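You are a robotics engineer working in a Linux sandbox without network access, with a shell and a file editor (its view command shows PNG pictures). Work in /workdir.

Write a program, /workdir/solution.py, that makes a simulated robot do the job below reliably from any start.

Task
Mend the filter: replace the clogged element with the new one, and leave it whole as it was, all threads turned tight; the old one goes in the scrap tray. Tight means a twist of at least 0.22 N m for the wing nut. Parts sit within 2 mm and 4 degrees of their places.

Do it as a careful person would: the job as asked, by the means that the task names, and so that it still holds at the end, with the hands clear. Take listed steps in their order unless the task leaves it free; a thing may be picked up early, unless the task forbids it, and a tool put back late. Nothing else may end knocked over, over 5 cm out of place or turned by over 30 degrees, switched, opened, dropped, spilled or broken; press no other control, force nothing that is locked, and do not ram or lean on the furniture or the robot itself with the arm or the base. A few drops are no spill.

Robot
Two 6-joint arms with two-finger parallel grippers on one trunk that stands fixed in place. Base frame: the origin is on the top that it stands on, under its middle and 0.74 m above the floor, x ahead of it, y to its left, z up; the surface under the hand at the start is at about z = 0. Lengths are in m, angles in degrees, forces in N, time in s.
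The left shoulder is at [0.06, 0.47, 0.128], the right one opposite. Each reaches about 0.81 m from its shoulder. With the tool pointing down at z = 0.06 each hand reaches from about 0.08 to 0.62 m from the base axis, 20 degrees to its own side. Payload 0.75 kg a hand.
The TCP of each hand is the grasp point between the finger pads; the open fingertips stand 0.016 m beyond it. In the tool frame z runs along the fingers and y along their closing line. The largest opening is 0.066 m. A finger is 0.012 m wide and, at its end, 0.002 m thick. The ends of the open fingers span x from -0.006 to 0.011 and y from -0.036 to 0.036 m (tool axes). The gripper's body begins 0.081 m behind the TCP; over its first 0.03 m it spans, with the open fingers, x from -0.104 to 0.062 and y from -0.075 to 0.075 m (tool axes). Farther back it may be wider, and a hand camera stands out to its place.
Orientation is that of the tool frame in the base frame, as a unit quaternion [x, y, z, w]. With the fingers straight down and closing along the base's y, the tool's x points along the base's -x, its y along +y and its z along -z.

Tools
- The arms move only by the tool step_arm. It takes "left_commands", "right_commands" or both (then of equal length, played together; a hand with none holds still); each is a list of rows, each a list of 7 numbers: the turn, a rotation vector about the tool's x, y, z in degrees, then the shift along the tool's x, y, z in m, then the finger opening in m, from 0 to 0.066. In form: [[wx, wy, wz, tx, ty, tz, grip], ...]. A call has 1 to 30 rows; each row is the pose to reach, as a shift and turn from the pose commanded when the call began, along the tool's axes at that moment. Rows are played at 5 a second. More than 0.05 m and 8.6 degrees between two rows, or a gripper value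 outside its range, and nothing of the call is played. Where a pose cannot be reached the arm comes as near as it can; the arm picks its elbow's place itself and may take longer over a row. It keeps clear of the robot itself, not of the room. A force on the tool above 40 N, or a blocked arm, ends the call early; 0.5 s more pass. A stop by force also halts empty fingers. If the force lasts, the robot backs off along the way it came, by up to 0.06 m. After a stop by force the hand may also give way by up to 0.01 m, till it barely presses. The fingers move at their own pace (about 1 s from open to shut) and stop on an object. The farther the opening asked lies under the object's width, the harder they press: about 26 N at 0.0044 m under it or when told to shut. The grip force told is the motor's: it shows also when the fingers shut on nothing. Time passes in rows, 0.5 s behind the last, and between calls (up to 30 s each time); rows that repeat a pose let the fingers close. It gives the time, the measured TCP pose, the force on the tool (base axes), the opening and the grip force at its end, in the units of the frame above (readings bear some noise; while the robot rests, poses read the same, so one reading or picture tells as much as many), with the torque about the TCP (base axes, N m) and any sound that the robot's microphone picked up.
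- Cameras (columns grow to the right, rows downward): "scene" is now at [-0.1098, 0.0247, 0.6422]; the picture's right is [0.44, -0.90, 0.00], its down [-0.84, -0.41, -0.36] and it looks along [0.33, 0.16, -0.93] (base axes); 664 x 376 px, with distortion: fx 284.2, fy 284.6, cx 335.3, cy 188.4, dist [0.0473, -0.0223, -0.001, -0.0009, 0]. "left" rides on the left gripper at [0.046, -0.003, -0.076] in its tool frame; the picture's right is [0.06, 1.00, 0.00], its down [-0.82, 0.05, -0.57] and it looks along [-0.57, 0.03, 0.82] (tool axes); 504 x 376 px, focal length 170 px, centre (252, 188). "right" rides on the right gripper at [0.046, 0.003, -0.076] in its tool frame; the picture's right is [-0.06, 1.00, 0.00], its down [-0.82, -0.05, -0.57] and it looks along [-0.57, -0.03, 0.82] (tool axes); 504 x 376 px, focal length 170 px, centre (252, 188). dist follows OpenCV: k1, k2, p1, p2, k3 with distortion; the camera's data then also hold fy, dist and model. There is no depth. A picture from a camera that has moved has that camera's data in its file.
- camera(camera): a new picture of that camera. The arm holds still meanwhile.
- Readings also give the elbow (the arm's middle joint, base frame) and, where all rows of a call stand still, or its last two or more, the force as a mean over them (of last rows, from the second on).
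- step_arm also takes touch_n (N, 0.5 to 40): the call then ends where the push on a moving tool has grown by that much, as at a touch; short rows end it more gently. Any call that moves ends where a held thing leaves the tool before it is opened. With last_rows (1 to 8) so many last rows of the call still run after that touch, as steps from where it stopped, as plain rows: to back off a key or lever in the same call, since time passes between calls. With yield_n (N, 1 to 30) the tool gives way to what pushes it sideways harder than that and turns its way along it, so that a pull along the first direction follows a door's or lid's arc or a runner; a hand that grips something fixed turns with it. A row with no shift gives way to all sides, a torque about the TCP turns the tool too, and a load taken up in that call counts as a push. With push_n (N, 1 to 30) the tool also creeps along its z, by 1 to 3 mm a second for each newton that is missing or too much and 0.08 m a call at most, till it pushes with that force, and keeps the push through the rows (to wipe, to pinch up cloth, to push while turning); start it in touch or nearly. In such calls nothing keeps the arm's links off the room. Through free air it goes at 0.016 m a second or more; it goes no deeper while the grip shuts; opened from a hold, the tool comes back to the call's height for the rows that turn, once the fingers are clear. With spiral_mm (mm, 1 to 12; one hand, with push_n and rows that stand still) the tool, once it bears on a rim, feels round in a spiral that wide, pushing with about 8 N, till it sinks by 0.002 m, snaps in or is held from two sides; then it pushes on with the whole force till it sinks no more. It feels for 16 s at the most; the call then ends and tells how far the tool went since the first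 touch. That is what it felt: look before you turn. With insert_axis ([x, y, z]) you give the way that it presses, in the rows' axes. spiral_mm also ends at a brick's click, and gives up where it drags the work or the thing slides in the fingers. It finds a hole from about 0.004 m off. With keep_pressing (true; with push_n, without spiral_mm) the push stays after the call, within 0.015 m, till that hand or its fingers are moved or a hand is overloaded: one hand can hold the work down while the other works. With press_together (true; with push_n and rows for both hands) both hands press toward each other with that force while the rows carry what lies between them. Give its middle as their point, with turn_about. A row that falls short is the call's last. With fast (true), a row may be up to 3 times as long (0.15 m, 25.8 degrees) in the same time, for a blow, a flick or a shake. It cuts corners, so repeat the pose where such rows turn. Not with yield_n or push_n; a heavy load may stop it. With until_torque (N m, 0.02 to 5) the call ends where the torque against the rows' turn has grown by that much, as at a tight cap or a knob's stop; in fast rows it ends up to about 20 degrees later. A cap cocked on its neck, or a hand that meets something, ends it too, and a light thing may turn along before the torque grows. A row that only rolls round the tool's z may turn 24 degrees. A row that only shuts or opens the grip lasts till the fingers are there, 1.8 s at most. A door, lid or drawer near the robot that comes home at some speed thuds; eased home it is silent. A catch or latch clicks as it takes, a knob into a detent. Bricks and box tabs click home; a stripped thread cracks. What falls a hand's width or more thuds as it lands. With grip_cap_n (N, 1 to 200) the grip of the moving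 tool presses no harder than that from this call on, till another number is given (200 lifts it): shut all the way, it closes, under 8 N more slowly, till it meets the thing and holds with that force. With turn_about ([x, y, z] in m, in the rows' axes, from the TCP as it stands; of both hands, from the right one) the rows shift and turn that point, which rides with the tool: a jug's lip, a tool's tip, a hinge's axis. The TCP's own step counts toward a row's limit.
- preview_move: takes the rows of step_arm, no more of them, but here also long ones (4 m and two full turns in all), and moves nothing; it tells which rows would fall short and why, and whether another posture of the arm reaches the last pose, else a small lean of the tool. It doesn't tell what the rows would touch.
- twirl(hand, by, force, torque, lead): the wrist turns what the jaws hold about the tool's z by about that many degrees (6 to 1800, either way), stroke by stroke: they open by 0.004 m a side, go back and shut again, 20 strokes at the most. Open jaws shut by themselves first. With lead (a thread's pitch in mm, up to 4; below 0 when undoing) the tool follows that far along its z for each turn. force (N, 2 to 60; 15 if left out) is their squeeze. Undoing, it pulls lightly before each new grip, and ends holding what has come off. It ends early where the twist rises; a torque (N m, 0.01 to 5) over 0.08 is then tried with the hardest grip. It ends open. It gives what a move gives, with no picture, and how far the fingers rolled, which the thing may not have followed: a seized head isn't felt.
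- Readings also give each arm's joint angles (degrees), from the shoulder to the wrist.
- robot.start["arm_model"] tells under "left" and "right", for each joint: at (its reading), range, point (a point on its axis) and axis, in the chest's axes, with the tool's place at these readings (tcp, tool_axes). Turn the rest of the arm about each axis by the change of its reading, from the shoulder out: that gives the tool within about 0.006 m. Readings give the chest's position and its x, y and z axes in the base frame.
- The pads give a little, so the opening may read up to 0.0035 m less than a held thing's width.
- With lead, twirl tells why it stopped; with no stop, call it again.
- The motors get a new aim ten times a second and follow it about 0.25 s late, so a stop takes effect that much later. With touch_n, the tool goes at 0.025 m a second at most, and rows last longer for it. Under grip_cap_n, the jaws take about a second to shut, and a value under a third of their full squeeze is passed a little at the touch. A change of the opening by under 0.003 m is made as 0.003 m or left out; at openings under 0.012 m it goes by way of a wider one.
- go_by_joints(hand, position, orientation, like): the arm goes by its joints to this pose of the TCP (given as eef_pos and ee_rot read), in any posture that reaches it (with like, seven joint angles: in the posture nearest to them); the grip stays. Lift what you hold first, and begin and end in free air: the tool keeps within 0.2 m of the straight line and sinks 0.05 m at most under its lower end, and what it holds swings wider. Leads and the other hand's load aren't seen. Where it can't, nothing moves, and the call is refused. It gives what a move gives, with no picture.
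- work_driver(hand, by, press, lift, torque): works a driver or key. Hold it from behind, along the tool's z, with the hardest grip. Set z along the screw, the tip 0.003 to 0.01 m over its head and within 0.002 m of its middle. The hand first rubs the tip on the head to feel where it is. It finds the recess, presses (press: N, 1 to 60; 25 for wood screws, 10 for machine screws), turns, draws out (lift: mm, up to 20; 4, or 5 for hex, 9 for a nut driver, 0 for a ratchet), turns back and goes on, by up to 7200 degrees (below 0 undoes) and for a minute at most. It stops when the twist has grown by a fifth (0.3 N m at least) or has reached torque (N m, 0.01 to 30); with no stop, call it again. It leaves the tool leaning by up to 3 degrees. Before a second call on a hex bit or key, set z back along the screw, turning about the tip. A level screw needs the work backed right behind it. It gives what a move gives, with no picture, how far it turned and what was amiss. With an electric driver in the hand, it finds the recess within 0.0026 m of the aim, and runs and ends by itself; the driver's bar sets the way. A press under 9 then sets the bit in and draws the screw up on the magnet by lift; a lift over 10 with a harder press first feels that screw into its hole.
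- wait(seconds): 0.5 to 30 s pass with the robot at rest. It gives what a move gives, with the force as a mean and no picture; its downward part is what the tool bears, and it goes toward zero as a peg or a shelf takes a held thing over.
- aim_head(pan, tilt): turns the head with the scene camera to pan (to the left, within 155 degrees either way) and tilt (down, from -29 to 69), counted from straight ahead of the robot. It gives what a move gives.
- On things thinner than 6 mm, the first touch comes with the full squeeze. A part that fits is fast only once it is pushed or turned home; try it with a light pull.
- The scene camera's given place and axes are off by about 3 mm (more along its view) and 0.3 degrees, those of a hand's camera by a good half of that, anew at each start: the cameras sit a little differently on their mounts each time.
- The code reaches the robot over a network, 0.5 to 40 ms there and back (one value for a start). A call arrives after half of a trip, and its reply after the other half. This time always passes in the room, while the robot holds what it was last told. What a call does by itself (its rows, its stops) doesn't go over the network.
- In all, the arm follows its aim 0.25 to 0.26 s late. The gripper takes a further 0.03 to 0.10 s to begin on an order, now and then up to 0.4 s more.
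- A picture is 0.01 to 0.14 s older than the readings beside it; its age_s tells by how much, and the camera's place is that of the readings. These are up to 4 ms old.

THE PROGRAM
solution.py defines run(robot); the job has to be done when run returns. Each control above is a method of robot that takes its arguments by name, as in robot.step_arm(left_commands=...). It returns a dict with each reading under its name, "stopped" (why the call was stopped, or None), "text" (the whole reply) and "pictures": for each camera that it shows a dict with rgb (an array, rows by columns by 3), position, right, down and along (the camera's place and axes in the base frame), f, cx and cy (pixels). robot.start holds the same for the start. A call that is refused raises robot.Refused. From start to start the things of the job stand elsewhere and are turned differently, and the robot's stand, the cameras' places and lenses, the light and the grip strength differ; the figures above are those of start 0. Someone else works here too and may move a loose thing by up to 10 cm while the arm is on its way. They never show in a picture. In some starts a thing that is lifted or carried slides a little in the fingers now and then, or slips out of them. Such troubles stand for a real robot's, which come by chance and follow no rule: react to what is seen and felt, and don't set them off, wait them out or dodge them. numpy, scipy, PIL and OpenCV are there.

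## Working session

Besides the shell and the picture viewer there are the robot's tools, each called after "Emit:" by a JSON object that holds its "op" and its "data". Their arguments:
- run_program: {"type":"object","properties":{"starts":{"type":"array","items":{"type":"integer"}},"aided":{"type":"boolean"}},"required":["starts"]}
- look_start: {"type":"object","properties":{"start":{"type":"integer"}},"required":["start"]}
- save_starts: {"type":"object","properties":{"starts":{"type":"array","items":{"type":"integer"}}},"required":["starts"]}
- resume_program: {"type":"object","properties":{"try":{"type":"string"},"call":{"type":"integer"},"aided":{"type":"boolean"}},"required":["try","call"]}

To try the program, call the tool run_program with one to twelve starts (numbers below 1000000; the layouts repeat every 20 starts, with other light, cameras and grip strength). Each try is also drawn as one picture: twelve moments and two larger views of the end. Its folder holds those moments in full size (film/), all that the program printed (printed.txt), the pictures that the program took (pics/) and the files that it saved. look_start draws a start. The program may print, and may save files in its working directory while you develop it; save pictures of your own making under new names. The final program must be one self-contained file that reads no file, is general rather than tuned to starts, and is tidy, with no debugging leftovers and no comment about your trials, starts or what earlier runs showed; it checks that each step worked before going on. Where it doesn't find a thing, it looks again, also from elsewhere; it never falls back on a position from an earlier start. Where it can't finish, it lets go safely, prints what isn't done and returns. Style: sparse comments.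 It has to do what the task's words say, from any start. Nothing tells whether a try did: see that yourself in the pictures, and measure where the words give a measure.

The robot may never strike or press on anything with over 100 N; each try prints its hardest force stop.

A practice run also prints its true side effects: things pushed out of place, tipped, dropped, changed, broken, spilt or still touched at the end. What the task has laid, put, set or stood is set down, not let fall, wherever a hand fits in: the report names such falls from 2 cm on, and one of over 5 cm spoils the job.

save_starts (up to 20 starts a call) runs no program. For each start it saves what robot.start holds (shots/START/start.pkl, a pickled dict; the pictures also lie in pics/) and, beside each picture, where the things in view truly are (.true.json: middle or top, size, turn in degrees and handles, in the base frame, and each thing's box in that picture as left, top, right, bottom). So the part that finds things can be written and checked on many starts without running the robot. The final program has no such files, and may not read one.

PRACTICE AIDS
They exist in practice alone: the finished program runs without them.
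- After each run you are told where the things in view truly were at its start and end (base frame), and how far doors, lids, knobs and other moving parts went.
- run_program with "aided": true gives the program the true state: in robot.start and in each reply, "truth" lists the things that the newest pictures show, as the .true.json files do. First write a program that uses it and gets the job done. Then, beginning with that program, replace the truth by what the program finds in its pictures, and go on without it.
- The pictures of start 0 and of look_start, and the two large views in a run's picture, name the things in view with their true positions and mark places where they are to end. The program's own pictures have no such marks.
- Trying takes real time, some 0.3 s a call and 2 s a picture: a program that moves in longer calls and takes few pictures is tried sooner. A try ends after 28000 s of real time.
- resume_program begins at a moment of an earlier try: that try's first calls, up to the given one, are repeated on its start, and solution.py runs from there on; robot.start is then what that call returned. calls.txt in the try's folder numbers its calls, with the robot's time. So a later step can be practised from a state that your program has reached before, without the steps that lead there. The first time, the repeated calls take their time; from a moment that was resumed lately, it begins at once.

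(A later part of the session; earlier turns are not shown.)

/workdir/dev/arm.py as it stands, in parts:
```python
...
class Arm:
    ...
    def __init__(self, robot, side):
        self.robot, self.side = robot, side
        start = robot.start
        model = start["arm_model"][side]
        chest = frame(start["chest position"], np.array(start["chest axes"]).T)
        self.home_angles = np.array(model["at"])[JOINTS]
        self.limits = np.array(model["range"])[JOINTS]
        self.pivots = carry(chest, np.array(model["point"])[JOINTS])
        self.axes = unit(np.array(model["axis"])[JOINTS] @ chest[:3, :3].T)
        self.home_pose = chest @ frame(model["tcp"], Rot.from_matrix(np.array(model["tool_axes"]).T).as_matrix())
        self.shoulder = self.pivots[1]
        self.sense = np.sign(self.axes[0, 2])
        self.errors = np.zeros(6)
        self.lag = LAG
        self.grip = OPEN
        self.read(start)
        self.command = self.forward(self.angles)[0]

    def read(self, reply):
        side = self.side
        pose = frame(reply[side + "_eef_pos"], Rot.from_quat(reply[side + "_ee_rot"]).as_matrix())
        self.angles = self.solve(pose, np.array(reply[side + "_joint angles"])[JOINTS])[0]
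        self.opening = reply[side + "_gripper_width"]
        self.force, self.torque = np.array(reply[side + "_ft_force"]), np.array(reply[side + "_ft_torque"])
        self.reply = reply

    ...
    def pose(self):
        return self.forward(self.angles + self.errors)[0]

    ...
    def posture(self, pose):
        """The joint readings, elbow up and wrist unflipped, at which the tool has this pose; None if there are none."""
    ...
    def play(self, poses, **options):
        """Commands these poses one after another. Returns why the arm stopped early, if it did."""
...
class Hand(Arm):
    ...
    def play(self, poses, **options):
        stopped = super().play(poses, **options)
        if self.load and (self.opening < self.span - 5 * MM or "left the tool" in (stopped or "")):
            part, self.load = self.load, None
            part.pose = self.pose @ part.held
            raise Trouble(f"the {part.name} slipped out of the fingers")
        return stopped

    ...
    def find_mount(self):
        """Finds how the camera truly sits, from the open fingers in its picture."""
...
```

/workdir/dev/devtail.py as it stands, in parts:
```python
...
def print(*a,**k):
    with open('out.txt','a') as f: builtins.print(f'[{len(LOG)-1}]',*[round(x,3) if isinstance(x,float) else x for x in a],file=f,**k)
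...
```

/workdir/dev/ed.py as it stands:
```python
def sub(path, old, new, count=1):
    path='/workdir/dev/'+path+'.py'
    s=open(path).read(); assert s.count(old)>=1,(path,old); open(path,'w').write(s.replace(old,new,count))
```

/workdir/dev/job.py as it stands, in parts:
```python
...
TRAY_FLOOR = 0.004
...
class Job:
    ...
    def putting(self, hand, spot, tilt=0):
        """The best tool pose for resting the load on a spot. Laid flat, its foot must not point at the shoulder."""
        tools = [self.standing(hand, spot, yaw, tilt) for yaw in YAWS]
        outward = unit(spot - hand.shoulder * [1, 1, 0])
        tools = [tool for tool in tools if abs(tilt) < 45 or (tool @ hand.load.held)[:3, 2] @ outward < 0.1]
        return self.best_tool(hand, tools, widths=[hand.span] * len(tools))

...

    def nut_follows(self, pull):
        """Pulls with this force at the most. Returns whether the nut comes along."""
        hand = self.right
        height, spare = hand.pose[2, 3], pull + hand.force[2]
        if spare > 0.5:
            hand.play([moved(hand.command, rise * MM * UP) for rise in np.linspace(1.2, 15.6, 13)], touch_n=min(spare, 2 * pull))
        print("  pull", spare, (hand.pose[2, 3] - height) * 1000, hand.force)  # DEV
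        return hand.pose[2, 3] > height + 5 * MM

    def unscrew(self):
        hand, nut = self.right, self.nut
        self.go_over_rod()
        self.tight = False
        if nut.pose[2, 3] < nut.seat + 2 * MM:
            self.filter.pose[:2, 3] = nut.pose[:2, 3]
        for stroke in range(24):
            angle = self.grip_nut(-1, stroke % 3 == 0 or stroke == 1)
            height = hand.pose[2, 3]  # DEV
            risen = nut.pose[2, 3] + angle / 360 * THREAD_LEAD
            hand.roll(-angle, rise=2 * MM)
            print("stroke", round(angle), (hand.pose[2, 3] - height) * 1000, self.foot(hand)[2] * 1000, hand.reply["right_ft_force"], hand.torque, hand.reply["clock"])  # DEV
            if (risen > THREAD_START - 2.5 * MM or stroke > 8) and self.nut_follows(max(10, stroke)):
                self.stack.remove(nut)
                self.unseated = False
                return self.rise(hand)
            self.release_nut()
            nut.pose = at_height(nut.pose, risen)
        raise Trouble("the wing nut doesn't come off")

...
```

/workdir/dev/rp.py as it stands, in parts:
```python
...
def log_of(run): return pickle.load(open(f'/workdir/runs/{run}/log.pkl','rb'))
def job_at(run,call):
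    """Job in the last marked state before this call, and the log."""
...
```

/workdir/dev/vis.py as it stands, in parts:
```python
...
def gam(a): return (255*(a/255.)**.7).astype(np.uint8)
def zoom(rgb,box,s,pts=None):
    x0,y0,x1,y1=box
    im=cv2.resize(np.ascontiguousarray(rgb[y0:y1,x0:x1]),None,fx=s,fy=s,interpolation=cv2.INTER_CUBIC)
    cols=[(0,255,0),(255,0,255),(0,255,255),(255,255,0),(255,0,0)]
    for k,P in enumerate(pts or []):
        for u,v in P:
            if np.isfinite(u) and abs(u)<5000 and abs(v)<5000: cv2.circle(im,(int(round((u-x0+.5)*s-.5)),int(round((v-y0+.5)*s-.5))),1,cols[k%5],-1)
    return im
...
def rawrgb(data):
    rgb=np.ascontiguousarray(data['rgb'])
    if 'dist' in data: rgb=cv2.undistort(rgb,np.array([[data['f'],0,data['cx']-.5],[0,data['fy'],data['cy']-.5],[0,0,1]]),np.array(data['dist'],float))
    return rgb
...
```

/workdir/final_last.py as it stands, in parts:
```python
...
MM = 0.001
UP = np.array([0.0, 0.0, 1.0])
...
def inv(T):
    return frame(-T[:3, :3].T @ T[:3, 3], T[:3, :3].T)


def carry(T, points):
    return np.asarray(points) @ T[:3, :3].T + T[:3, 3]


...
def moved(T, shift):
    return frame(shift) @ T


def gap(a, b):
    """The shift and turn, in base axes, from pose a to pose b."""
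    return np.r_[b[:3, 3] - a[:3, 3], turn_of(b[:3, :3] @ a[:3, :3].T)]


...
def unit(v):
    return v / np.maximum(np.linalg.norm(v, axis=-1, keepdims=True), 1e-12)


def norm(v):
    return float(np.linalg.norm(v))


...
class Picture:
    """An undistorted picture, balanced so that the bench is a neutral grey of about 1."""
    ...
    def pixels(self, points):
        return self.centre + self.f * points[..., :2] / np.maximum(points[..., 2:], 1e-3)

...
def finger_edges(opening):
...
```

Emit:
{"op": "run_program", "data": {"starts": [613,619,630,605,617,606,501,601,14,636,621,608], "aided": true}}

```text
start 613: the program ran to its end; ended at 143 s after 87 calls; force stops 0; side effects: filter nut is still touched; picture: runs/044_start613/film.png
truly, at the start (base frame, m): new element middle [0.235, 0.067, 0.028], turned 117.0 degrees; filter cover middle [0.31, -0.07, 0.067], turned -90.0 degrees; wing nut middle [0.31, -0.07, 0.116], turned -90.0 degrees; scrap tray top [0.249, 0.207, 0.004], turned -104.0 degrees; scrap tray middle [0.249, 0.207, 0.015], turned -104.0 degrees; gauging probe middle [0.22, 0.42, 0.066], turned -90.0 degrees; probe slide middle [0.359, 0.482, 0.079], slid to 0.0 (shut 0.0, open 0.042); filter leaflet middle [0.517, -0.103, 0.133], turned -81.0 degrees; swing arm middle [0.373, 0.497, 0.08], turned to 80.0 degrees (shut 0.0, open 80.0)
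truly, at the end (base frame, m): new element middle [0.235, 0.067, 0.028], turned 117.0 degrees; filter cover middle [0.31, -0.07, 0.067], turned -90.0 degrees; wing nut middle [0.31, -0.074, 0.203], turned 81.0 degrees; scrap tray top [0.249, 0.207, 0.004], turned -104.0 degrees; gauging probe middle [0.22, 0.42, 0.066], turned -90.0 degrees; probe slide middle [0.359, 0.482, 0.079], slid to 0.0 (shut 0.0, open 0.042); swing arm middle [0.373, 0.497, 0.08], turned to 80.0 degrees (shut 0.0, open 80.0); filter leaflet middle [0.517, -0.103, 0.133], turned -81.0 degrees; scrap tray middle [0.249, 0.207, 0.015], turned -104.0 degrees; probe leaflet middle [0.569, 0.59, 0.133], turned -90.0 degrees; copper test workpiece middle [0.31, 0.78, 0.008], turned -90.0 degrees
truly, parts that move: probe slide slides from 0 (shut) to 42 (open) mm: 0 at the start, 0 to 0 on the way, 0 at the end; swing arm turns from 0 (shut) to 80 (open) degrees: 80 at the start, 80 to 80 on the way, 80 at the end

start 619: the program ran to its end; ended at 145 s after 87 calls; force stops 0; side effects: filter nut is still touched; picture: runs/044_start619/film.png
truly, at the start (base frame, m): new element middle [0.124, -0.135, 0.028], turned 96.0 degrees; filter cover middle [0.26, -0.17, 0.067], turned -90.0 degrees; wing nut middle [0.26, -0.17, 0.116], turned -90.0 degrees; scrap tray top [0.249, 0.108, 0.004], turned -82.0 degrees; swing arm middle [0.323, 0.397, 0.08], turned to 80.0 degrees (shut 0.0, open 80.0); probe leaflet middle [0.519, 0.49, 0.133], turned -90.0 degrees; probe slide middle [0.309, 0.382, 0.079], slid to 0.0 (shut 0.0, open 0.042); gauging probe middle [0.17, 0.32, 0.066], turned -90.0 degrees; filter leaflet middle [0.482, -0.176, 0.133], turned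 -79.0 degrees; copper test workpiece middle [0.26, 0.68, 0.008], turned -90.0 degrees
truly, at the end (base frame, m): new element middle [0.124, -0.135, 0.028], turned 96.0 degrees; filter cover middle [0.26, -0.17, 0.067], turned -90.0 degrees; wing nut middle [0.261, -0.167, 0.197], turned 83.0 degrees; scrap tray top [0.249, 0.108, 0.004], turned -82.0 degrees; swing arm middle [0.323, 0.397, 0.08], turned to 80.0 degrees (shut 0.0, open 80.0); probe slide middle [0.309, 0.382, 0.079], slid to 0.0 (shut 0.0, open 0.042); filter leaflet middle [0.482, -0.176, 0.133], turned -79.0 degrees; gauging probe middle [0.17, 0.32, 0.066], turned -90.0 degrees; probe leaflet middle [0.519, 0.49, 0.133], turned -90.0 degrees; scrap tray middle [0.249, 0.108, 0.015], turned -82.0 degrees; copper test workpiece middle [0.26, 0.68, 0.008], turned -90.0 degrees
truly, parts that move: swing arm turns from 0 (shut) to 80 (open) degrees: 80 at the start, 80 to 80 on the way, 80 at the end; probe slide slides from 0 (shut) to 42 (open) mm: 0 at the start, 0 to 0 on the way, 0 at the end

start 630: the program ran to its end; ended at 141 s after 89 calls; force stops 0; side effects: filter nut is still touched; picture: runs/044_start630/film.png
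truly, at the start (base frame, m): new element middle [0.122, -0.027, 0.028], turned -24.0 degrees; filter cover middle [0.31, -0.07, 0.067], turned -90.0 degrees; wing nut middle [0.31, -0.07, 0.116], turned -90.0 degrees; scrap tray top [0.207, 0.196, 0.004], turned -58.0 degrees; scrap tray middle [0.207, 0.196, 0.015], turned -58.0 degrees; filter leaflet middle [0.534, 0.001, 0.133], turned -96.0 degrees; gauging probe middle [0.22, 0.42, 0.066], turned -90.0 degrees
truly, at the end (base frame, m): new element middle [0.122, -0.027, 0.028], turned -24.0 degrees; filter cover middle [0.31, -0.07, 0.067], turned -90.0 degrees; wing nut middle [0.312, -0.067, 0.198], turned 81.0 degrees; scrap tray top [0.207, 0.196, 0.004], turned -58.0 degrees; gauging probe middle [0.22, 0.42, 0.066], turned -90.0 degrees; probe slide middle [0.359, 0.482, 0.079], slid to 0.0 (shut 0.0, open 0.042); swing arm middle [0.373, 0.497, 0.08], turned to 80.0 degrees (shut 0.0, open 80.0); filter leaflet middle [0.534, 0.001, 0.133], turned -96.0 degrees; scrap tray middle [0.207, 0.196, 0.015], turned -58.0 degrees; probe leaflet middle [0.569, 0.59, 0.133], turned -90.0 degrees; copper test workpiece middle [0.31, 0.78, 0.008], turned -90.0 degrees
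truly, parts that move: probe slide slides from 0 (shut) to 42 (open) mm: 0 at the start, 0 to 0 on the way, 0 at the end; swing arm turns from 0 (shut) to 80 (open) degrees: 80 at the start, 80 to 80 on the way, 80 at the end

start 605: the program ran to its end; ended at 137 s after 86 calls; force stops 0; side effects: filter nut is still touched; picture: runs/044_start605/film.png
truly, at the start (base frame, m): new element middle [0.234, -0.131, 0.028], turned -164.0 degrees; filter cover middle [0.36, -0.17, 0.067], turned -90.0 degrees; wing nut middle [0.36, -0.17, 0.116], turned -90.0 degrees; scrap tray top [0.35, 0.139, 0.004], turned -55.0 degrees; scrap tray middle [0.35, 0.139, 0.015], turned -55.0 degrees; gauging probe middle [0.27, 0.32, 0.066], turned -90.0 degrees; filter leaflet middle [0.585, -0.243, 0.133], turned -78.0 degrees; probe slide middle [0.409, 0.382, 0.079], slid to 0.0 (shut 0.0, open 0.042); swing arm middle [0.423, 0.397, 0.08], turned to 80.0 degrees (shut 0.0, open 80.0)
truly, at the end (base frame, m): new element middle [0.234, -0.131, 0.028], turned -164.0 degrees; filter cover middle [0.36, -0.17, 0.067], turned -90.0 degrees; wing nut middle [0.359, -0.171, 0.198], turned 81.0 degrees; scrap tray top [0.35, 0.139, 0.004], turned -55.0 degrees; gauging probe middle [0.27, 0.32, 0.066], turned -90.0 degrees; filter leaflet middle [0.585, -0.243, 0.133], turned -78.0 degrees; probe slide middle [0.409, 0.382, 0.079], slid to 0.0 (shut 0.0, open 0.042); swing arm middle [0.423, 0.397, 0.08], turned to 80.0 degrees (shut 0.0, open 80.0); copper test workpiece middle [0.36, 0.68, 0.008], turned -90.0 degrees; scrap tray middle [0.35, 0.139, 0.015], turned -55.0 degrees; probe leaflet middle [0.619, 0.49, 0.133], turned -90.0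 degrees
truly, parts that move: probe slide slides from 0 (shut) to 42 (open) mm: 0 at the start, 0 to 0 on the way, 0 at the end; swing arm turns from 0 (shut) to 80 (open) degrees: 80 at the start, 80 to 80 on the way, 80 at the end

start 617: the program ran to its end; ended at 143 s after 87 calls; force stops 0; side effects: filter nut is still touched; picture: runs/044_start617/film.png
truly, at the start (base frame, m): new element middle [0.33, -0.227, 0.028], turned -105.0 degrees; filter cover middle [0.31, -0.12, 0.067], turned -90.0 degrees; wing nut middle [0.31, -0.12, 0.116], turned -90.0 degrees; scrap tray top [0.307, 0.106, 0.004], turned -121.0 degrees; swing arm middle [0.373, 0.447, 0.08], turned to 80.0 degrees (shut 0.0, open 80.0); probe slide middle [0.359, 0.432, 0.079], slid to 0.0 (shut 0.0, open 0.042); probe leaflet middle [0.569, 0.54, 0.133], turned -90.0 degrees; gauging probe middle [0.22, 0.37, 0.066], turned -90.0 degrees; filter leaflet middle [0.532, -0.225, 0.133], turned -95.0 degrees; copper test workpiece middle [0.31, 0.73, 0.008], turned -90.0 degrees
truly, at the end (base frame, m): new element middle [0.33, -0.227, 0.028], turned -105.0 degrees; filter cover middle [0.31, -0.12, 0.067], turned -90.0 degrees; wing nut middle [0.311, -0.122, 0.196], turned 85.0 degrees; scrap tray top [0.307, 0.106, 0.004], turned -121.0 degrees; probe slide middle [0.359, 0.432, 0.079], slid to 0.0 (shut 0.0, open 0.042); swing arm middle [0.373, 0.447, 0.08], turned to 80.0 degrees (shut 0.0, open 80.0); gauging probe middle [0.22, 0.37, 0.066], turned -90.0 degrees; filter leaflet middle [0.532, -0.225, 0.133], turned -95.0 degrees; scrap tray middle [0.307, 0.106, 0.015], turned -121.0 degrees; probe leaflet middle [0.569, 0.54, 0.133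], turned -90.0 degrees; copper test workpiece middle [0.31, 0.73, 0.008], turned -90.0 degrees
truly, parts that move: swing arm turns from 0 (shut) to 80 (open) degrees: 80 at the start, 80 to 80 on the way, 80 at the end; probe slide slides from 0 (shut) to 42 (open) mm: 0 at the start, 0 to 0 on the way, 0 at the end

start 606: the program ran to its end; ended at 141 s after 88 calls; force stops 0; side effects: filter nut is still touched; picture: runs/044_start606/film.png
truly, at the start (base frame, m): new element middle [0.317, -0.024, 0.028], turned 140.0 degrees; filter cover middle [0.31, -0.12, 0.067], turned -90.0 degrees; wing nut middle [0.31, -0.12, 0.116], turned -90.0 degrees; scrap tray top [0.215, 0.08, 0.004], turned -178.0 degrees; scrap tray middle [0.215, 0.08, 0.015], turned -178.0 degrees; filter leaflet middle [0.527, -0.251, 0.133], turned -87.0 degrees; gauging probe middle [0.22, 0.37, 0.066], turned -90.0 degrees; probe slide middle [0.359, 0.432, 0.079], slid to 0.0 (shut 0.0, open 0.042); swing arm middle [0.373, 0.447, 0.08], turned to 80.0 degrees (shut 0.0, open 80.0)
truly, at the end (base frame, m): new element middle [0.317, -0.024, 0.028], turned 140.0 degrees; filter cover middle [0.31, -0.12, 0.067], turned -90.0 degrees; wing nut middle [0.309, -0.12, 0.199], turned 84.0 degrees; scrap tray top [0.215, 0.08, 0.004], turned -178.0 degrees; probe slide middle [0.359, 0.432, 0.079], slid to 0.0 (shut 0.0, open 0.042); swing arm middle [0.373, 0.447, 0.08], turned to 80.0 degrees (shut 0.0, open 80.0); gauging probe middle [0.22, 0.37, 0.066], turned -90.0 degrees; filter leaflet middle [0.527, -0.251, 0.133], turned -87.0 degrees; scrap tray middle [0.215, 0.08, 0.015], turned -178.0 degrees; probe leaflet middle [0.569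, 0.54, 0.133], turned -90.0 degrees; copper test workpiece middle [0.31, 0.73, 0.008], turned -90.0 degrees
truly, parts that move: probe slide slides from 0 (shut) to 42 (open) mm: 0 at the start, 0 to 0 on the way, 0 at the end; swing arm turns from 0 (shut) to 80 (open) degrees: 80 at the start, 80 to 80 on the way, 80 at the end

start 501: the program ran to its end; ended at 158 s after 100 calls; force stops 0; side effects: filter nut is still touched; picture: runs/044_start501/film.png
truly, at the start (base frame, m): new element middle [0.196, -0.11, 0.028], turned 138.0 degrees; filter cover middle [0.36, -0.12, 0.067], turned -90.0 degrees; wing nut middle [0.36, -0.12, 0.116], turned -90.0 degrees; scrap tray top [0.363, 0.004, 0.004], turned 82.0 degrees; scrap tray middle [0.363, 0.004, 0.015], turned 82.0 degrees; filter leaflet middle [0.588, -0.115, 0.133], turned -100.0 degrees; gauging probe middle [0.27, 0.37, 0.066], turned -90.0 degrees
truly, at the end (base frame, m): new element middle [0.196, -0.11, 0.028], turned 138.0 degrees; filter cover middle [0.36, -0.12, 0.067], turned -90.0 degrees; wing nut middle [0.359, -0.121, 0.201], turned -89.0 degrees; scrap tray top [0.363, 0.004, 0.004], turned 82.0 degrees; scrap tray middle [0.363, 0.004, 0.015], turned 82.0 degrees; gauging probe middle [0.27, 0.37, 0.066], turned -90.0 degrees; filter leaflet middle [0.588, -0.115, 0.133], turned -100.0 degrees; probe slide middle [0.409, 0.432, 0.079], slid to 0.0 (shut 0.0, open 0.042); swing arm middle [0.423, 0.447, 0.08], turned to 80.0 degrees (shut 0.0, open 80.0); copper test workpiece middle [0.36, 0.73, 0.008], turned -90.0 degrees; probe leaflet middle [0.619, 0.54, 0.133], turned -90.0 degrees
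truly, parts that move: probe slide slides from 0 (shut) to 42 (open) mm: 0 at the start, 0 to 0 on the way, 0 at the end; swing arm turns from 0 (shut) to 80 (open) degrees: 80 at the start, 80 to 80 on the way, 80 at the end

start 601: the program ran to its end; ended at 151 s after 92 calls; force stops 0; side effects: filter nut is still touched; picture: runs/044_start601/film.png
truly, at the start (base frame, m): new element middle [0.196, -0.11, 0.028], turned 138.0 degrees; filter cover middle [0.36, -0.12, 0.067], turned -90.0 degrees; wing nut middle [0.36, -0.12, 0.116], turned -90.0 degrees; scrap tray top [0.363, 0.004, 0.004], turned 82.0 degrees; scrap tray middle [0.363, 0.004, 0.015], turned 82.0 degrees; filter leaflet middle [0.588, -0.115, 0.133], turned -100.0 degrees; gauging probe middle [0.27, 0.37, 0.066], turned -90.0 degrees
truly, at the end (base frame, m): new element middle [0.196, -0.11, 0.028], turned 138.0 degrees; filter cover middle [0.36, -0.12, 0.067], turned -90.0 degrees; wing nut middle [0.36, -0.126, 0.202], turned -95.0 degrees; scrap tray top [0.363, 0.004, 0.004], turned 82.0 degrees; gauging probe middle [0.27, 0.37, 0.066], turned -90.0 degrees; scrap tray middle [0.363, 0.004, 0.015], turned 82.0 degrees; filter leaflet middle [0.588, -0.115, 0.133], turned -100.0 degrees; probe slide middle [0.409, 0.432, 0.079], slid to 0.0 (shut 0.0, open 0.042); swing arm middle [0.423, 0.447, 0.08], turned to 80.0 degrees (shut 0.0, open 80.0); copper test workpiece middle [0.36, 0.73, 0.008], turned -90.0 degrees; probe leaflet middle [0.619, 0.54, 0.133], turned -90.0 degrees
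truly, parts that move: probe slide slides from 0 (shut) to 42 (open) mm: 0 at the start, 0 to 0 on the way, 0 at the end; swing arm turns from 0 (shut) to 80 (open) degrees: 80 at the start, 80 to 80 on the way, 80 at the end

start 14: the program ran to its end; ended at 141 s after 88 calls; force stops 0; side effects: filter nut is still touched; picture: runs/044_start14/film.png
truly, at the start (base frame, m): new element middle [0.178, -0.023, 0.028], turned 67.0 degrees; filter cover middle [0.31, -0.12, 0.067], turned -90.0 degrees; wing nut middle [0.31, -0.12, 0.116], turned -90.0 degrees; scrap tray top [0.43, 0.111, 0.004], turned -106.0 degrees; filter leaflet middle [0.554, -0.216, 0.133], turned -94.0 degrees; scrap tray middle [0.43, 0.111, 0.015], turned -106.0 degrees; gauging probe middle [0.22, 0.37, 0.066], turned -90.0 degrees; probe slide middle [0.359, 0.432, 0.079], slid to 0.0 (shut 0.0, open 0.042); swing arm middle [0.373, 0.447, 0.08], turned to 80.0 degrees (shut 0.0, open 80.0)
truly, at the end (base frame, m): new element middle [0.178, -0.023, 0.028], turned 67.0 degrees; filter cover middle [0.31, -0.12, 0.067], turned -90.0 degrees; wing nut middle [0.31, -0.119, 0.198], turned 80.0 degrees; scrap tray top [0.43, 0.111, 0.004], turned -106.0 degrees; probe slide middle [0.359, 0.432, 0.079], slid to 0.0 (shut 0.0, open 0.042); swing arm middle [0.373, 0.447, 0.08], turned to 80.0 degrees (shut 0.0, open 80.0); gauging probe middle [0.22, 0.37, 0.066], turned -90.0 degrees; filter leaflet middle [0.554, -0.216, 0.133], turned -94.0 degrees; scrap tray middle [0.43, 0.111, 0.015], turned -106.0 degrees; probe leaflet middle [0.569, 0.54, 0.133], turned -90.0 degrees; copper test workpiece middle [0.31, 0.73, 0.008], turned -90.0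 degrees
truly, parts that move: probe slide slides from 0 (shut) to 42 (open) mm: 0 at the start, 0 to 0 on the way, 0 at the end; swing arm turns from 0 (shut) to 80 (open) degrees: 80 at the start, 80 to 80 on the way, 80 at the end

start 636: the program ran to its end; ended at 142 s after 87 calls; force stops 0; side effects: filter nut is still touched; picture: runs/044_start636/film.png
truly, at the start (base frame, m): new element middle [0.169, -0.055, 0.028], turned -115.0 degrees; filter cover middle [0.31, -0.12, 0.067], turned -90.0 degrees; wing nut middle [0.31, -0.12, 0.116], turned -90.0 degrees; scrap tray top [0.299, 0.187, 0.004], turned -75.0 degrees; scrap tray middle [0.299, 0.187, 0.015], turned -75.0 degrees; filter leaflet middle [0.539, -0.113, 0.133], turned -85.0 degrees; gauging probe middle [0.22, 0.37, 0.066], turned -90.0 degrees; probe slide middle [0.359, 0.432, 0.079], slid to 0.0 (shut 0.0, open 0.042)
truly, at the end (base frame, m): new element middle [0.169, -0.055, 0.028], turned -115.0 degrees; filter cover middle [0.31, -0.12, 0.067], turned -90.0 degrees; wing nut middle [0.31, -0.122, 0.201], turned 81.0 degrees; scrap tray top [0.299, 0.187, 0.004], turned -75.0 degrees; probe slide middle [0.359, 0.432, 0.079], slid to 0.0 (shut 0.0, open 0.042); swing arm middle [0.373, 0.447, 0.08], turned to 80.0 degrees (shut 0.0, open 80.0); gauging probe middle [0.22, 0.37, 0.066], turned -90.0 degrees; filter leaflet middle [0.539, -0.113, 0.133], turned -85.0 degrees; probe leaflet middle [0.569, 0.54, 0.133], turned -90.0 degrees; scrap tray middle [0.299, 0.187, 0.015], turned -75.0 degrees; copper test workpiece middle [0.31, 0.73, 0.008], turned -90.0 degrees
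truly, parts that move: probe slide slides from 0 (shut) to 42 (open) mm: 0 at the start, 0 to 0 on the way, 0 at the end; swing arm turns from 0 (shut) to 80 (open) degrees: 80 at the start, 80 to 80 on the way, 80 at the end

start 621: the program ran to its end; ended at 137 s after 85 calls; force stops 0; side effects: filter nut is still touched; picture: runs/044_start621/film.png
truly, at the start (base frame, m): new element middle [0.196, -0.11, 0.028], turned 138.0 degrees; filter cover middle [0.36, -0.12, 0.067], turned -90.0 degrees; wing nut middle [0.36, -0.12, 0.116], turned -90.0 degrees; scrap tray top [0.363, 0.004, 0.004], turned 82.0 degrees; swing arm middle [0.423, 0.447, 0.08], turned to 80.0 degrees (shut 0.0, open 80.0); probe slide middle [0.409, 0.432, 0.079], slid to 0.0 (shut 0.0, open 0.042); gauging probe middle [0.27, 0.37, 0.066], turned -90.0 degrees; probe leaflet middle [0.619, 0.54, 0.133], turned -90.0 degrees; filter leaflet middle [0.588, -0.115, 0.133], turned -100.0 degrees; copper test workpiece middle [0.36, 0.73, 0.008], turned -90.0 degrees; scrap tray middle [0.363, 0.004, 0.015], turned 82.0 degrees
truly, at the end (base frame, m): new element middle [0.196, -0.11, 0.028], turned 138.0 degrees; filter cover middle [0.36, -0.12, 0.067], turned -90.0 degrees; wing nut middle [0.362, -0.119, 0.196], turned 79.0 degrees; scrap tray top [0.363, 0.004, 0.004], turned 82.0 degrees; scrap tray middle [0.363, 0.004, 0.015], turned 82.0 degrees; gauging probe middle [0.27, 0.37, 0.066], turned -90.0 degrees; filter leaflet middle [0.588, -0.115, 0.133], turned -100.0 degrees; probe slide middle [0.409, 0.432, 0.079], slid to 0.0 (shut 0.0, open 0.042); swing arm middle [0.423, 0.447, 0.08], turned to 80.0 degrees (shut 0.0, open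 80.0); copper test workpiece middle [0.36, 0.73, 0.008], turned -90.0 degrees; probe leaflet middle [0.619, 0.54, 0.133], turned -90.0 degrees
truly, parts that move: swing arm turns from 0 (shut) to 80 (open) degrees: 80 at the start, 80 to 80 on the way, 80 at the end; probe slide slides from 0 (shut) to 42 (open) mm: 0 at the start, 0 to 0 on the way, 0 at the end

start 608: the program ran to its end; ended at 140 s after 83 calls; force stops 0; side effects: filter nut is still touched; picture: runs/044_start608/film.png
truly, at the start (base frame, m): new element middle [0.1, -0.13, 0.028], turned 159.0 degrees; filter cover middle [0.26, -0.17, 0.067], turned -90.0 degrees; wing nut middle [0.26, -0.17, 0.116], turned -90.0 degrees; scrap tray top [0.259, 0.008, 0.004], turned -77.0 degrees; swing arm middle [0.323, 0.397, 0.08], turned to 80.0 degrees (shut 0.0, open 80.0); probe slide middle [0.309, 0.382, 0.079], slid to 0.0 (shut 0.0, open 0.042); gauging probe middle [0.17, 0.32, 0.066], turned -90.0 degrees; probe leaflet middle [0.519, 0.49, 0.133], turned -90.0 degrees; filter leaflet middle [0.505, -0.18, 0.133], turned -88.0 degrees; copper test workpiece middle [0.26, 0.68, 0.008], turned -90.0 degrees
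truly, at the end (base frame, m): new element middle [0.1, -0.13, 0.028], turned 159.0 degrees; filter cover middle [0.26, -0.17, 0.067], turned -90.0 degrees; wing nut middle [0.26, -0.17, 0.199], turned 85.0 degrees; scrap tray top [0.259, 0.008, 0.004], turned -77.0 degrees; swing arm middle [0.323, 0.397, 0.08], turned to 80.0 degrees (shut 0.0, open 80.0); probe slide middle [0.309, 0.382, 0.079], slid to 0.0 (shut 0.0, open 0.042); scrap tray middle [0.259, 0.008, 0.015], turned -77.0 degrees; filter leaflet middle [0.505, -0.18, 0.133], turned -88.0 degrees; gauging probe middle [0.17, 0.32, 0.066], turned -90.0 degrees; probe leaflet middle [0.519, 0.49, 0.133], turned -90.0 degrees; copper test workpiece middle [0.26, 0.68, 0.008], turned -90.0 degrees
truly, parts that move: swing arm turns from 0 (shut) to 80 (open) degrees: 80 at the start, 80 to 80 on the way, 80 at the end; probe slide slides from 0 (shut) to 42 (open) mm: 0 at the start, 0 to 0 on the way, 0 at the end
```

```bash
cd /workdir; for d in runs/044_*; do echo "== $d $(grep mount $d/out.txt | head -1 | cut -c1-40) $(grep -E "calib" $d/out.txt | sed -n 3p | awk '{print $NF}') strokes $(grep -c stroke $d/out.txt)"; W=110 ./o $(basename $d) "Trouble|thud|Traceback|pull" | head -24; done; W=170 ./o 044_start501 | tail -22;  W=170 ./o 044_start601 | tail -12
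```

```text
== runs/044_start14 [6] mount 0.851 [ 0.87  3.34  0.68 -0.18 7.107 strokes 11
[58] pull 1.5 -0.097 [-0.1 0.6 -1.6]
[66] pull 4.1 0.016 [-2.4 -3.9 -5.4]
[73] pull 7.0 -0.1 [ 1. 0.5 -1.5]
[81] pull 6.4 0.001 [-0.8 0.9 -1.6]
[87] pull 9.1 13.314 [ 0.2 1.6 -5.8]
== runs/044_start501 [6] mount 0.832 [-0.88  0.72  1.28 -0.08 4.604 strokes 12
[66] pull 0.9 0.005 [-2.6 -2.5 0.4]
[74] pull 9.6 -0.0 [-1.3 -1. -1.2]
[84] pull 10.6 -0.001 [-1.3 -1.5 0. ]
[92] pull 4.2 0.419 [ 1.4 0.1 -0.8]
[99] pull 9.1 13.493 [-3.4 -2.8 -4.3]
== runs/044_start601 [6] mount 0.805 [-0.84  0.6   0.4  -0.12 5.724 strokes 12
[76] pull 5.4 -0.002 [-1.3 -2. -1.2]
[84] pull 9.6 1.707 [-5.6 -6.6 -3.9]
[91] pull 7.3 13.116 [-0.4 -0.5 -5.3]
== runs/044_start605 [6] mount 0.875 [-2.53  1.57 -0.01 -0.08 3.904 strokes 11
[57] pull 5.9 -0.101 [4.7 3.7 4.1]
[64] pull 5.9 -0.102 [2.7 2.9 1.6]
[69] pull 0.2 0.0 [-2.3 -0.9 -9.8]
[78] pull 3.1 -0.001 [2.8 2.6 0.8]
[85] pull 5.5 12.086 [-1.2 -0.5 -4.2]
== runs/044_start606 [6] mount 0.819 [ 0.92  0.83 -0.45  0.   3.322 strokes 11
[58] pull 7.4 -0.099 [3. 4.6 4.4]
[65] pull 3.9 -0.011 [-0.4 -0.1 0.1]
[72] pull 1.1 -0.1 [-2.4 -3.5 -0.6]
[80] pull 5.6 0.002 [-1.5 -3.3 -0.2]
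[87] pull 6.8 12.0 [-0.8 0.2 -5.3]
== runs/044_start608 [6] mount 0.833 [-0.21 -1.45 -3.02  0.15 4.126 strokes 11
[76] pull 7.2 -0.011 [-1.2 -2.2 -0.1]
[82] pull 5.6 12.303 [-1.1 -0.5 -5.1]
== runs/044_start613 [6] mount 0.836 [-1.07 -0.63 -8.76 -0.   4.008 strokes 11
[64] pull 0.0 0.0 [ -0.5 -0.1 -10. ]
[73] pull 3.1 0.001 [ 0.6 -0.2 -2.4]
[79] pull -0.7 0.0 [ -1.3 -1.1 -10.7]
[86] pull 8.5 11.798 [-0.4 2.6 -4.5]
== runs/044_start617 [6] mount 0.875 [ 0.57  0.74 -0.14 -0.09 4.191 strokes 11
[51] pull 5.6 0.005 [0.4 1. 0.3]
[59] pull 2.5 -0.0 [3.1 4.6 4.7]
[66] pull 3.3 -0.098 [1.9 2.6 2.8]
[73] pull 2.0 -0.103 [-0.1 -1. 0.4]
[79] pull 0.2 0.0 [-3.3 -3.4 -9.8]
[86] pull 6.3 12.521 [ 0.2 0.8 -4.4]
== runs/044_start619 [6] mount 0.844 [ 0.81  0.15 -1.27  0.1  3.922 strokes 11
[59] pull 5.1 -0.1 [-0.7 -0.8 2. ]
[66] pull 5.3 -0.0 [-0.6 -0.5 -0.3]
[71] pull 0.3 0.0 [-1.6 0.1 -9.7]
[80] pull 0.9 -0.001 [1.1 1.1 0.4]
[86] pull 6.1 13.962 [ 0.4 0.2 -4.7]
== runs/044_start621 [6] mount 0.888 [-1.11  0.92  3.19 -0.01 4.648 strokes 11
[71] pull 9.0 0.0 [-1.9 -2.6 -0.4]
[77] pull 0.3 0.0 [-3.9 -3.9 -9.7]
[84] pull 7.1 13.499 [ 0.2 -1. -5.2]
== runs/044_start630 [6] mount 0.836 [ 0.27  0.46 -1.08 -0.03 4.993 strokes 11
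[60] pull 2.8 -0.081 [-2. -2.8 0.6]
[67] pull 4.9 -0.101 [1.1 2.9 3.3]
[74] pull 7.0 0.0 [-1.8 -2.4 -0.2]
[82] pull 1.1 -0.02 [2.8 4.2 3.1]
[88] pull 7.3 13.444 [ 0.6 -0.1 -3.8]
== runs/044_start636 [6] mount 0.829 [ 0.02 -0.13  0.46 -0.01 4.776 strokes 11
[71] pull -0.9 0.0 [ -2.5 -3.6 -10.9]
[80] pull 3.0 -0.001 [-3.1 -4.2 -7.1]
[86] pull 6.2 13.604 [-0.4 0. -6.1]
[46] stroke 180 0.372 107.559 [-3.7, -3.6, -5.8] [ 0.22 -0.13 -0.16] 75.9
[51] closed wing nut 0.017 0.017 [-0.48 0.15 18.04]
[52] stroke 180 0.601 108.411 [-4.6, -7.0, -3.7] [ 0.05 0.05 -0.15] 85.8
[56] on rod wing nut 0.76 0.96 [ -1.24 1.17 109.26 0.04 0.08 85.96]
[57] closed wing nut 0.017 0.017 [ 0.55 -0.27 18.26]
[58] stroke 180 0.724 109.986 [-3.3, -4.9, -5.2] [ 0.06 -0.01 -0.15] 94.4
[63] closed wing nut 0.016 0.017 [-0.65 0.17 21.69]
[64] stroke 180 0.972 110.843 [-3.5, -3.4, -9.1] [ 0.19 -0.13 -0.09] 103.9
[66] pull 0.9 0.005 [-2.6 -2.5 0.4]
[71] closed wing nut 0.017 0.017 [-0.82 -0.16 18.69]
[72] stroke 180 0.542 111.043 [0.6, -1.0, -0.4] [-0.26 0.18 -0.1 ] 116.0
[74] pull 9.6 -0.0 [-1.3 -1. -1.2]
[78] on rod wing nut 0.78 0.97 [ -1.29 1. 110.81 0.12 0.11 83.96]
[81] closed wing nut 0.016 0.017 [-0.51 -0.5 19.45]
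[82] stroke 180 0.728 111.537 [0.4, -1.7, 0.6] [-0.17 0.13 -0.09] 129.0
[84] pull 10.6 -0.001 [-1.3 -1.5 0. ]
[89] closed wing nut 0.017 0.017 [ 1.12 -0.25 19.53]
[90] stroke 180 2.156 113.601 [-0.1, 1.1, -5.8] [ 0.24 -0.11 -0.1 ] 140.9
[92] pull 4.2 0.419 [ 1.4 0.1 -0.8]
[97] closed wing nut 0.017 0.017 [ 0.26 0.72 16.28]
[98] stroke 180 2.089 114.158 [-0.6, -1.5, -1.9] [ 0.06 -0.04 -0.08] 152.6
[99] pull 9.1 13.493 [-3.4 -2.8 -4.3]
[66] closed wing nut 0.017 0.017 [ 0.14 0.02 20.04]
[67] stroke 180 0.976 110.241 [-1.4, 1.1, -11.9] [ 0.29 -0.09 -0.15] 111.5
[71] on rod wing nut 0.72 0.94 [ 0.48 -1.37 110.16 0.24 0.17 86.3 ]
[73] closed wing nut 0.016 0.017 [-0.82 -0.41 21.77]
[74] stroke 180 0.796 110.96 [2.3, -0.8, -4.6] [ 0.05 0.03 -0.09] 121.8
[76] pull 5.4 -0.002 [-1.3 -2. -1.2]
[81] closed wing nut 0.016 0.017 [-2.48 0.18 20.39]
[82] stroke 180 0.659 111.406 [-0.1, -5.7, -0.4] [-0.33 0.32 -0.08] 133.9
[84] pull 9.6 1.707 [-5.6 -6.6 -3.9]
[89] closed wing nut 0.017 0.017 [ 0.39 -0.71 18.93]
[90] stroke 180 2.288 113.692 [-0.6, 0.4, -3.7] [-0.02 0.01 -0.05] 146.3
[91] pull 7.3 13.116 [-0.4 -0.5 -5.3]
```

```bash
cd /workdir; ./py - <<'EOF'
s=open('/workdir/dev/job.py').read()
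a=s.index('    def nut_follows'); b=s.index('    def unscrew')
s=s[:a]+'''    def nut_follows(self, pull):
        """Pulls with this force at the most, for as long as the nut gives. Returns whether it has come along."""
        hand = self.right
        height = hand.pose[2, 3]
        for _ in range(3):
            before, spare = hand.pose[2, 3], pull + hand.force[2]
            if spare > 0.5:
                hand.play([moved(hand.command, rise * MM * UP) for rise in np.linspace(1.2, 15.6, 13)], touch_n=min(spare, 2 * pull))
            print("  pull", spare, (hand.pose[2, 3] - height) * 1000, hand.force)  # DEV
            if not before + 0.3 * MM < hand.pose[2, 3] < height + 8 * MM:
                break
        return hand.pose[2, 3] > height + 5 * MM

'''+s[b:]
open('/workdir/dev/job.py','w').write(s)
EOF
grep -E "sight|calib|mount|on rod" runs/044_start14/out.txt | cut -c1-150; cat > /tmp/c.py <<'EOF'
import sys; sys.path.insert(0,'/workdir/dev')
from rp import *
L=log_of('044_start14')
class R: start=L[0][1]
job=Job(R); h=job.right
d=L[6][1]['pictures']['right']
class Rb:
    def camera(s,**k): return L[6][1]
h.robot=Rb(); h.find_mount(); pic=Picture(d)
uv=pic.pixels(carry(inv(h.mount),finger_edges(0.066)[:,:3]))
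cv2.imwrite('/workdir/v.png',zoom(gam(rawrgb(d)),(0,120,504,376),3,[uv])[:,:,::-1])
EOF
python3 /tmp/c.py
```

```text
[6] mount 0.851 [ 0.87  3.34  0.68 -0.18 -0.01 -0.05]
[13]   sight 0.61 [-3.65 -2.33  9.72 -0.9  -4.87  3.8 ]
[13]   sight 0.68 [-0.21  6.46  1.05 -1.79 -1.49  3.33]
[13]   sight 0.71 [-1.68  5.4  -6.22 -2.15 -0.91  3.44]
[13]   sight 0.79 [-7.93 -2.17 -2.87 -0.07 -1.94  3.46]
[13] calib [ 0.17  0.68 -0.33 -1.37  1.36 -3.27  2.42  2.79  0.08] 8.453
[13]   sight 0.61 [ 1.25 -1.26 10.12 -0.89 -1.92  0.37]
[13]   sight 0.69 [ 0.68  1.01  2.88  0.47 -0.88  0.01]
[13]   sight 0.71 [ 1.61 -0.86 -2.83 -0.   -0.44  0.03]
[13]   sight 0.79 [-1.18  0.02  0.6  -0.16  0.26 -0.01]
[13] calib [ 0.17  0.64 -0.27 -1.35  1.3  -3.25  2.33  2.91 -0.01] 7.643
[13]   sight 0.59 [ 0.97 -1.32  9.43 -0.79 -1.79  0.26]
[13]   sight 0.7 [ 0.9   0.68  2.85  0.44 -0.9  -0.06]
[13]   sight 0.71 [ 1.69 -0.99 -2.79 -0.04 -0.47 -0.03]
[13]   sight 0.79 [-0.99  0.08  0.62 -0.14  0.2  -0.08]
[13] calib [ 0.17  0.63 -0.23 -1.36  1.28 -3.23  2.24  2.79 -0.02] 7.107
[15]   on rod wing nut 0.61 0.8 [ -0.08   0.43 105.98  -0.    -0.02  90.31]
[18]   on rod wing nut 0.6 0.93 [ -0.16  -1.02 106.14   0.11   0.09  90.08]
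[24]   on rod wing nut 0.63 0.89 [ -0.21  -1.3  106.96   0.07   0.05  88.87]
[35]   on rod wing nut 0.69 0.9 [ -0.23  -1.08 108.12   0.19   0.17  87.45]
[53]   on rod wing nut 0.75 0.9 [ -0.09  -1.02 110.18   0.09   0.1   85.34]
[77]   on rod wing nut 0.73 0.92 [ -0.23  -1.3  111.19   0.06   0.04  82.42]
mount 0.8514041900634766 [ 0.87  3.34  0.68 -0.18 -0.01 -0.05]
```

View /workdir/v.png

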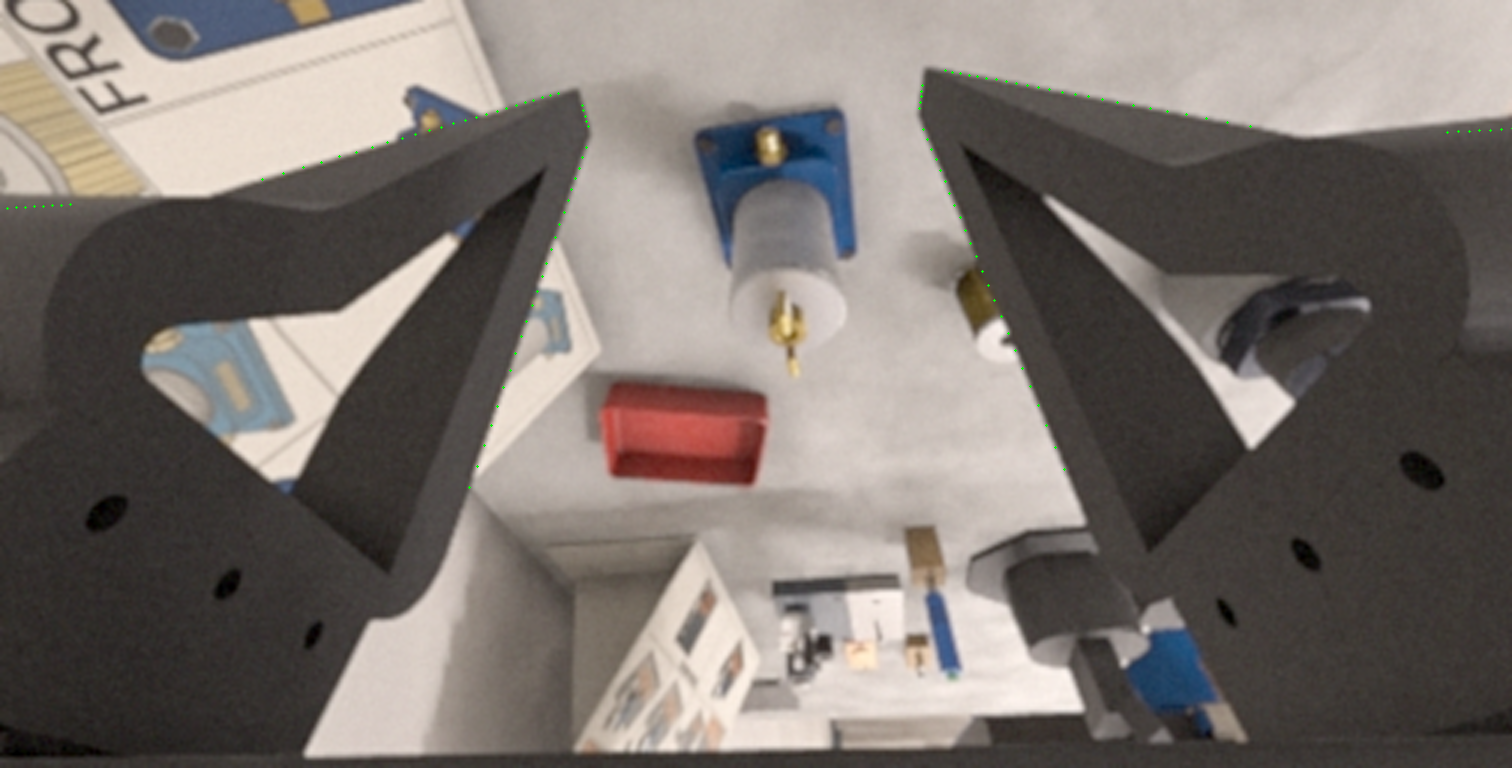

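```bash
cd /workdir; python3 - <<'EOF'
import pickle, numpy as np
L=pickle.load(open('runs/040_start636/log.pkl','rb'))
for i in range(134,143):
    n,o=L[i]; print(i,n,o.get('clock'),o.get('right_eef_pos'),o.get('right_joint angles'),o.get('right_ft_force'),o.get('stopped'), len(o['args'].get('right_commands',[])))
    if 'reach' in o['text']: print(o['text'][:900])
EOF
W=170 ./o 040_start636 | tail -22
```

```text
134 step_arm 212.5 [0.3106, -0.1352, 0.0817] [62.8, 2.9, 0.0, 125.4, -49.4, 27.3, 73.6] [1.5, 1.9, 4.7] None 1
135 step_arm 215.4 [0.3062, -0.133, 0.1709] [62.9, -6.0, 0.0, 116.2, -30.2, 40.8, 51.0] [-1.4, 0.4, -6.1] None 12
136 step_arm 217.1 [0.3048, -0.132, 0.2041] [62.9, -7.8, 0.0, 111.3, -26.0, 46.8, 45.8] [0.0, -0.7, -5.0] None 6
137 camera None None None None None 0
138 step_arm 221.7 [0.3092, 0.175, 0.0857] [67.0, 50.7, 0.0, 45.0, 9.0, 46.4, -12.7] [5.5, 11.6, 1.4] None 19
139 step_arm 223.3 [0.3077, 0.1731, 0.0832] [67.0, 50.4, 0.0, 45.9, 9.2, 46.4, -13.0] [8.6, 16.6, -1.4] None 5
140 step_arm 225.4 [0.306, 0.1727, 0.165] [67.0, 51.7, 0.0, 27.7, 7.9, 63.4, -11.3] [-7.1, -18.5, -5.3] None 8
141 step_arm 226.1 [0.306, 0.1728, 0.1651] [67.0, 51.7, 0.0, 27.6, 7.9, 63.4, -11.3] [-7.3, -17.4, -4.4] None 0
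142 camera None None None None None 0
[271] stroke 180 True 106.045 [-1.9, -5.1, 6.2] [0.05 0.04 0.06] 437.5
[275] on rod wing nut 0.72 0.87 [ 0.12 0.19 106.46 -0.09 -0.04 73.93]
[276] closed wing nut 0.017 0.017 [-1.17 -0.39 19.02]
[277] stroke 180 True 105.568 [4.1, 3.1, 9.2] [-0.18 0.2 0.14] 449.9
[281] on rod wing nut 0.72 0.85 [ 0.08 0.32 106.22 -0.12 -0.06 74.21]
[282] closed wing nut 0.017 0.017 [-0.51 -0.39 17.13]
[283] stroke 180 True 105.645 [1.2, -1.0, 6.3] [-0.07 0.07 0.1 ] 465.6
[287] on rod wing nut 0.72 0.84 [ 0.18 0.42 105.26 -0.07 -0.05 74.62]
[289] closed wing nut 0.016 0.017 [ 1.29 -0.23 21.34]
[290] stop: row 23 : the torque grew by the amount asked; the commanded pose is now the measured one
[291] stroke 180 True 104.166 [0.5, -0.3, -0.4] [-0.09 0.11 0.18] 483.5
[292] proof 144.873 [-0.05 0. 0.31] 0.13
[293] proof 147.367 [ 0.2 -0.03 0.41] 0.13
[294] proof 149.537 [0.1 0.01 0.53] 0.13
[297] on rod wing nut 0.63 0.87 [ -1.55 -0.04 105.14 0.15 0.08 116.21]
[301] seen clogged element 0.89 0.85 [2.48 0.45 0. ] [294.63 20.84 -1.38 -0.1 -0.01 0. ]
[303] seen clogged element 0.86 0.82 [0.81 0.36 0. ] [295.43 21.24 -2.33 -0.03 0.02 -0. ]
[305] closed clogged element 0.04 0.039 [26.88 1.19 39.04]
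[310] load clogged element 0.81 [-0.65 -0.03 0.6 0.16 0.64 -0. ] 0.8 [-0.75 -0. 0.79 0.21 0.81 -0. ]
[310] tray (0.617, 0.879, ([ 0.34, -1.14, -4.11, -0.09, -0.02, 0.27]))
[311] lowered [ 0.55 1.54 -2.78] [4.4, 9.9, 5.6]
[316] The filter is mended and the clogged element is in the scrap tray.
```

```bash
cd /workdir; cat > /tmp/d.py <<'EOF'
import sys; sys.path.insert(0,'/workdir/dev')
from rp import *
job,L=job_at('040_start636',137)
print(L[0][1]['arm_model']['right']['range'])
print(L[138][1]['text'][:300]); 
h=job.right
print(h.errors, h.lag, job.tray.spot)
h.read(L[136][1])
inward = unit((h.shoulder - job.tray.spot) * [1, 1, 0])
for step in (0,0.012):
    tool=job.putting(h,job.tray.spot+TRAY_FLOOR*UP+step*inward)
    if tool is not None:
        t=moved(tool,0.045*UP); print(t[:3,3],h.posture(t))
for i in (138,139,140,310):
    o=[x for n,x in L[:i+1] if 'right_eef_pos' in x][-1]
    h.read(o); print(i,h.pose[:3,3]*1000,h.angles, o['args'].get('right_commands',[0])[-1])
EOF
python3 /tmp/d.py; grep -n "==" runs/040_start636/out.txt | sed -n 6,12p
```

```text
[[-175.0, 175.0], [-104.0, 70.0], [0.0, 0.0], [2.0, 178.0], [-175.0, 175.0], [-105.0, 126.0], [-175.0, 175.0]]
clock: 221.7
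left_eef_pos: [0.2798, 0.4698, 0.2965]
left_ee_rot: [0.0, 1.0, -0.001, -0.008]
left_ft_force: [0.1, -0.5, -1.2]
left_ft_torque: [0.04, -0.02, -0.02]
left_gripper_width: 0.066
left_finger_force: 0.0
left_joint angles: [0.0, -24.2, 0.0, 100.7, 0.1, 104.5, 0.0]
left_elbow: [-0.009, 0.4699,
[ 1.68  0.82 -0.58 -4.21 -0.42  4.4 ] [[-0.34 -1.17 -1.07 -0.45 -0.4  -0.21]
 [ 0.08 -0.32  0.08 -0.25 -0.11  0.27]] [0.3  0.19 0.  ]
[0.3  0.18 0.1 ] [ 67.26  49.08  45.19   9.36  46.42 -12.74]
[0.29 0.17 0.1 ] [ 63.76  48.12  47.01  24.51  49.72 -37.4 ]
138 [300.92 180.29  79.68] [ 67.04  50.81  44.84   8.73  46.59 -12.37] [-29.102234041900505, -0.37135562839896197, -35.69244611861778, -0.0439212938029816, 0.2626833037909345, 0.1908810125106748, 0.0]
139 [299.41 178.36  77.11] [ 67.01  50.43  45.92   9.18  46.27 -13.04] [-0.1200008300257655, -0.7314223152195811, -0.14135087004160757, -0.005570458471363449, 0.0008524480638562593, -0.0067122214617736375, 0.0]
140 [300.3  177.62 158.88] [ 67.01  51.78  27.55   7.87  63.48 -11.38] [-0.4228762128109926, 1.622971260386328, -0.5226039002515438, -0.04089974120808282, -0.00047237278534667526, -0.04994606697014113, 0.0]
310 [298.62 182.11  86.08] [ 67.33  49.95  45.7    8.52  45.48 -12.04] [0.550366076859378, -1.4774550635784898, 0.1786449058037419, -0.011213574977424257, -0.0012105396373950361, -0.01152689678379773, 0.0]
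77:[121] == 05 189.3 251.365
85:[128] == 06 200.7 266.922
93:[136] == 07 217.1 287.122
100:[139] == 08t 223.3 296.618
109:[148] == 09 238.8 318.216
119:[156] == 10 251.8 333.862
125:[167] == 11 270.1 356.182
```

```bash
cd /workdir; ./py - <<'EOF'
from ed import sub
sub('arm','''        if stopped or norm(gap(self.pose, pose)[:3]) > 0.02:''','''        if stopped or norm(gap(self.pose, pose)[:2]) > 0.02 or not -0.02 < gap(self.pose, pose)[2] < 0.033:''')
EOF
cat > rep <<'EOF'
#!/bin/bash
cd /workdir; for d in runs/$1_*; do echo "== $(basename $d) $(grep mount $d/out.txt | head -1 | cut -c5-16) cal $(grep -E "calib" $d/out.txt | sed -n 3p | awk '{print $NF}') pulls $(grep -E "^\[[0-9]+\] +pull" $d/out.txt | awk '{printf "%.0f ", $4}') twist $(grep proof $d/out.txt | tail -1 | cut -d'[' -f3) $(tail -1 $d/out.txt | cut -c1-28)"; W=150 ./o $(basename $d) "Trouble|thud|Not done|Traceback|spiral|sound" | head -12; done
EOF
chmod +x rep; ./mk e11
```

```text
(no output)
```

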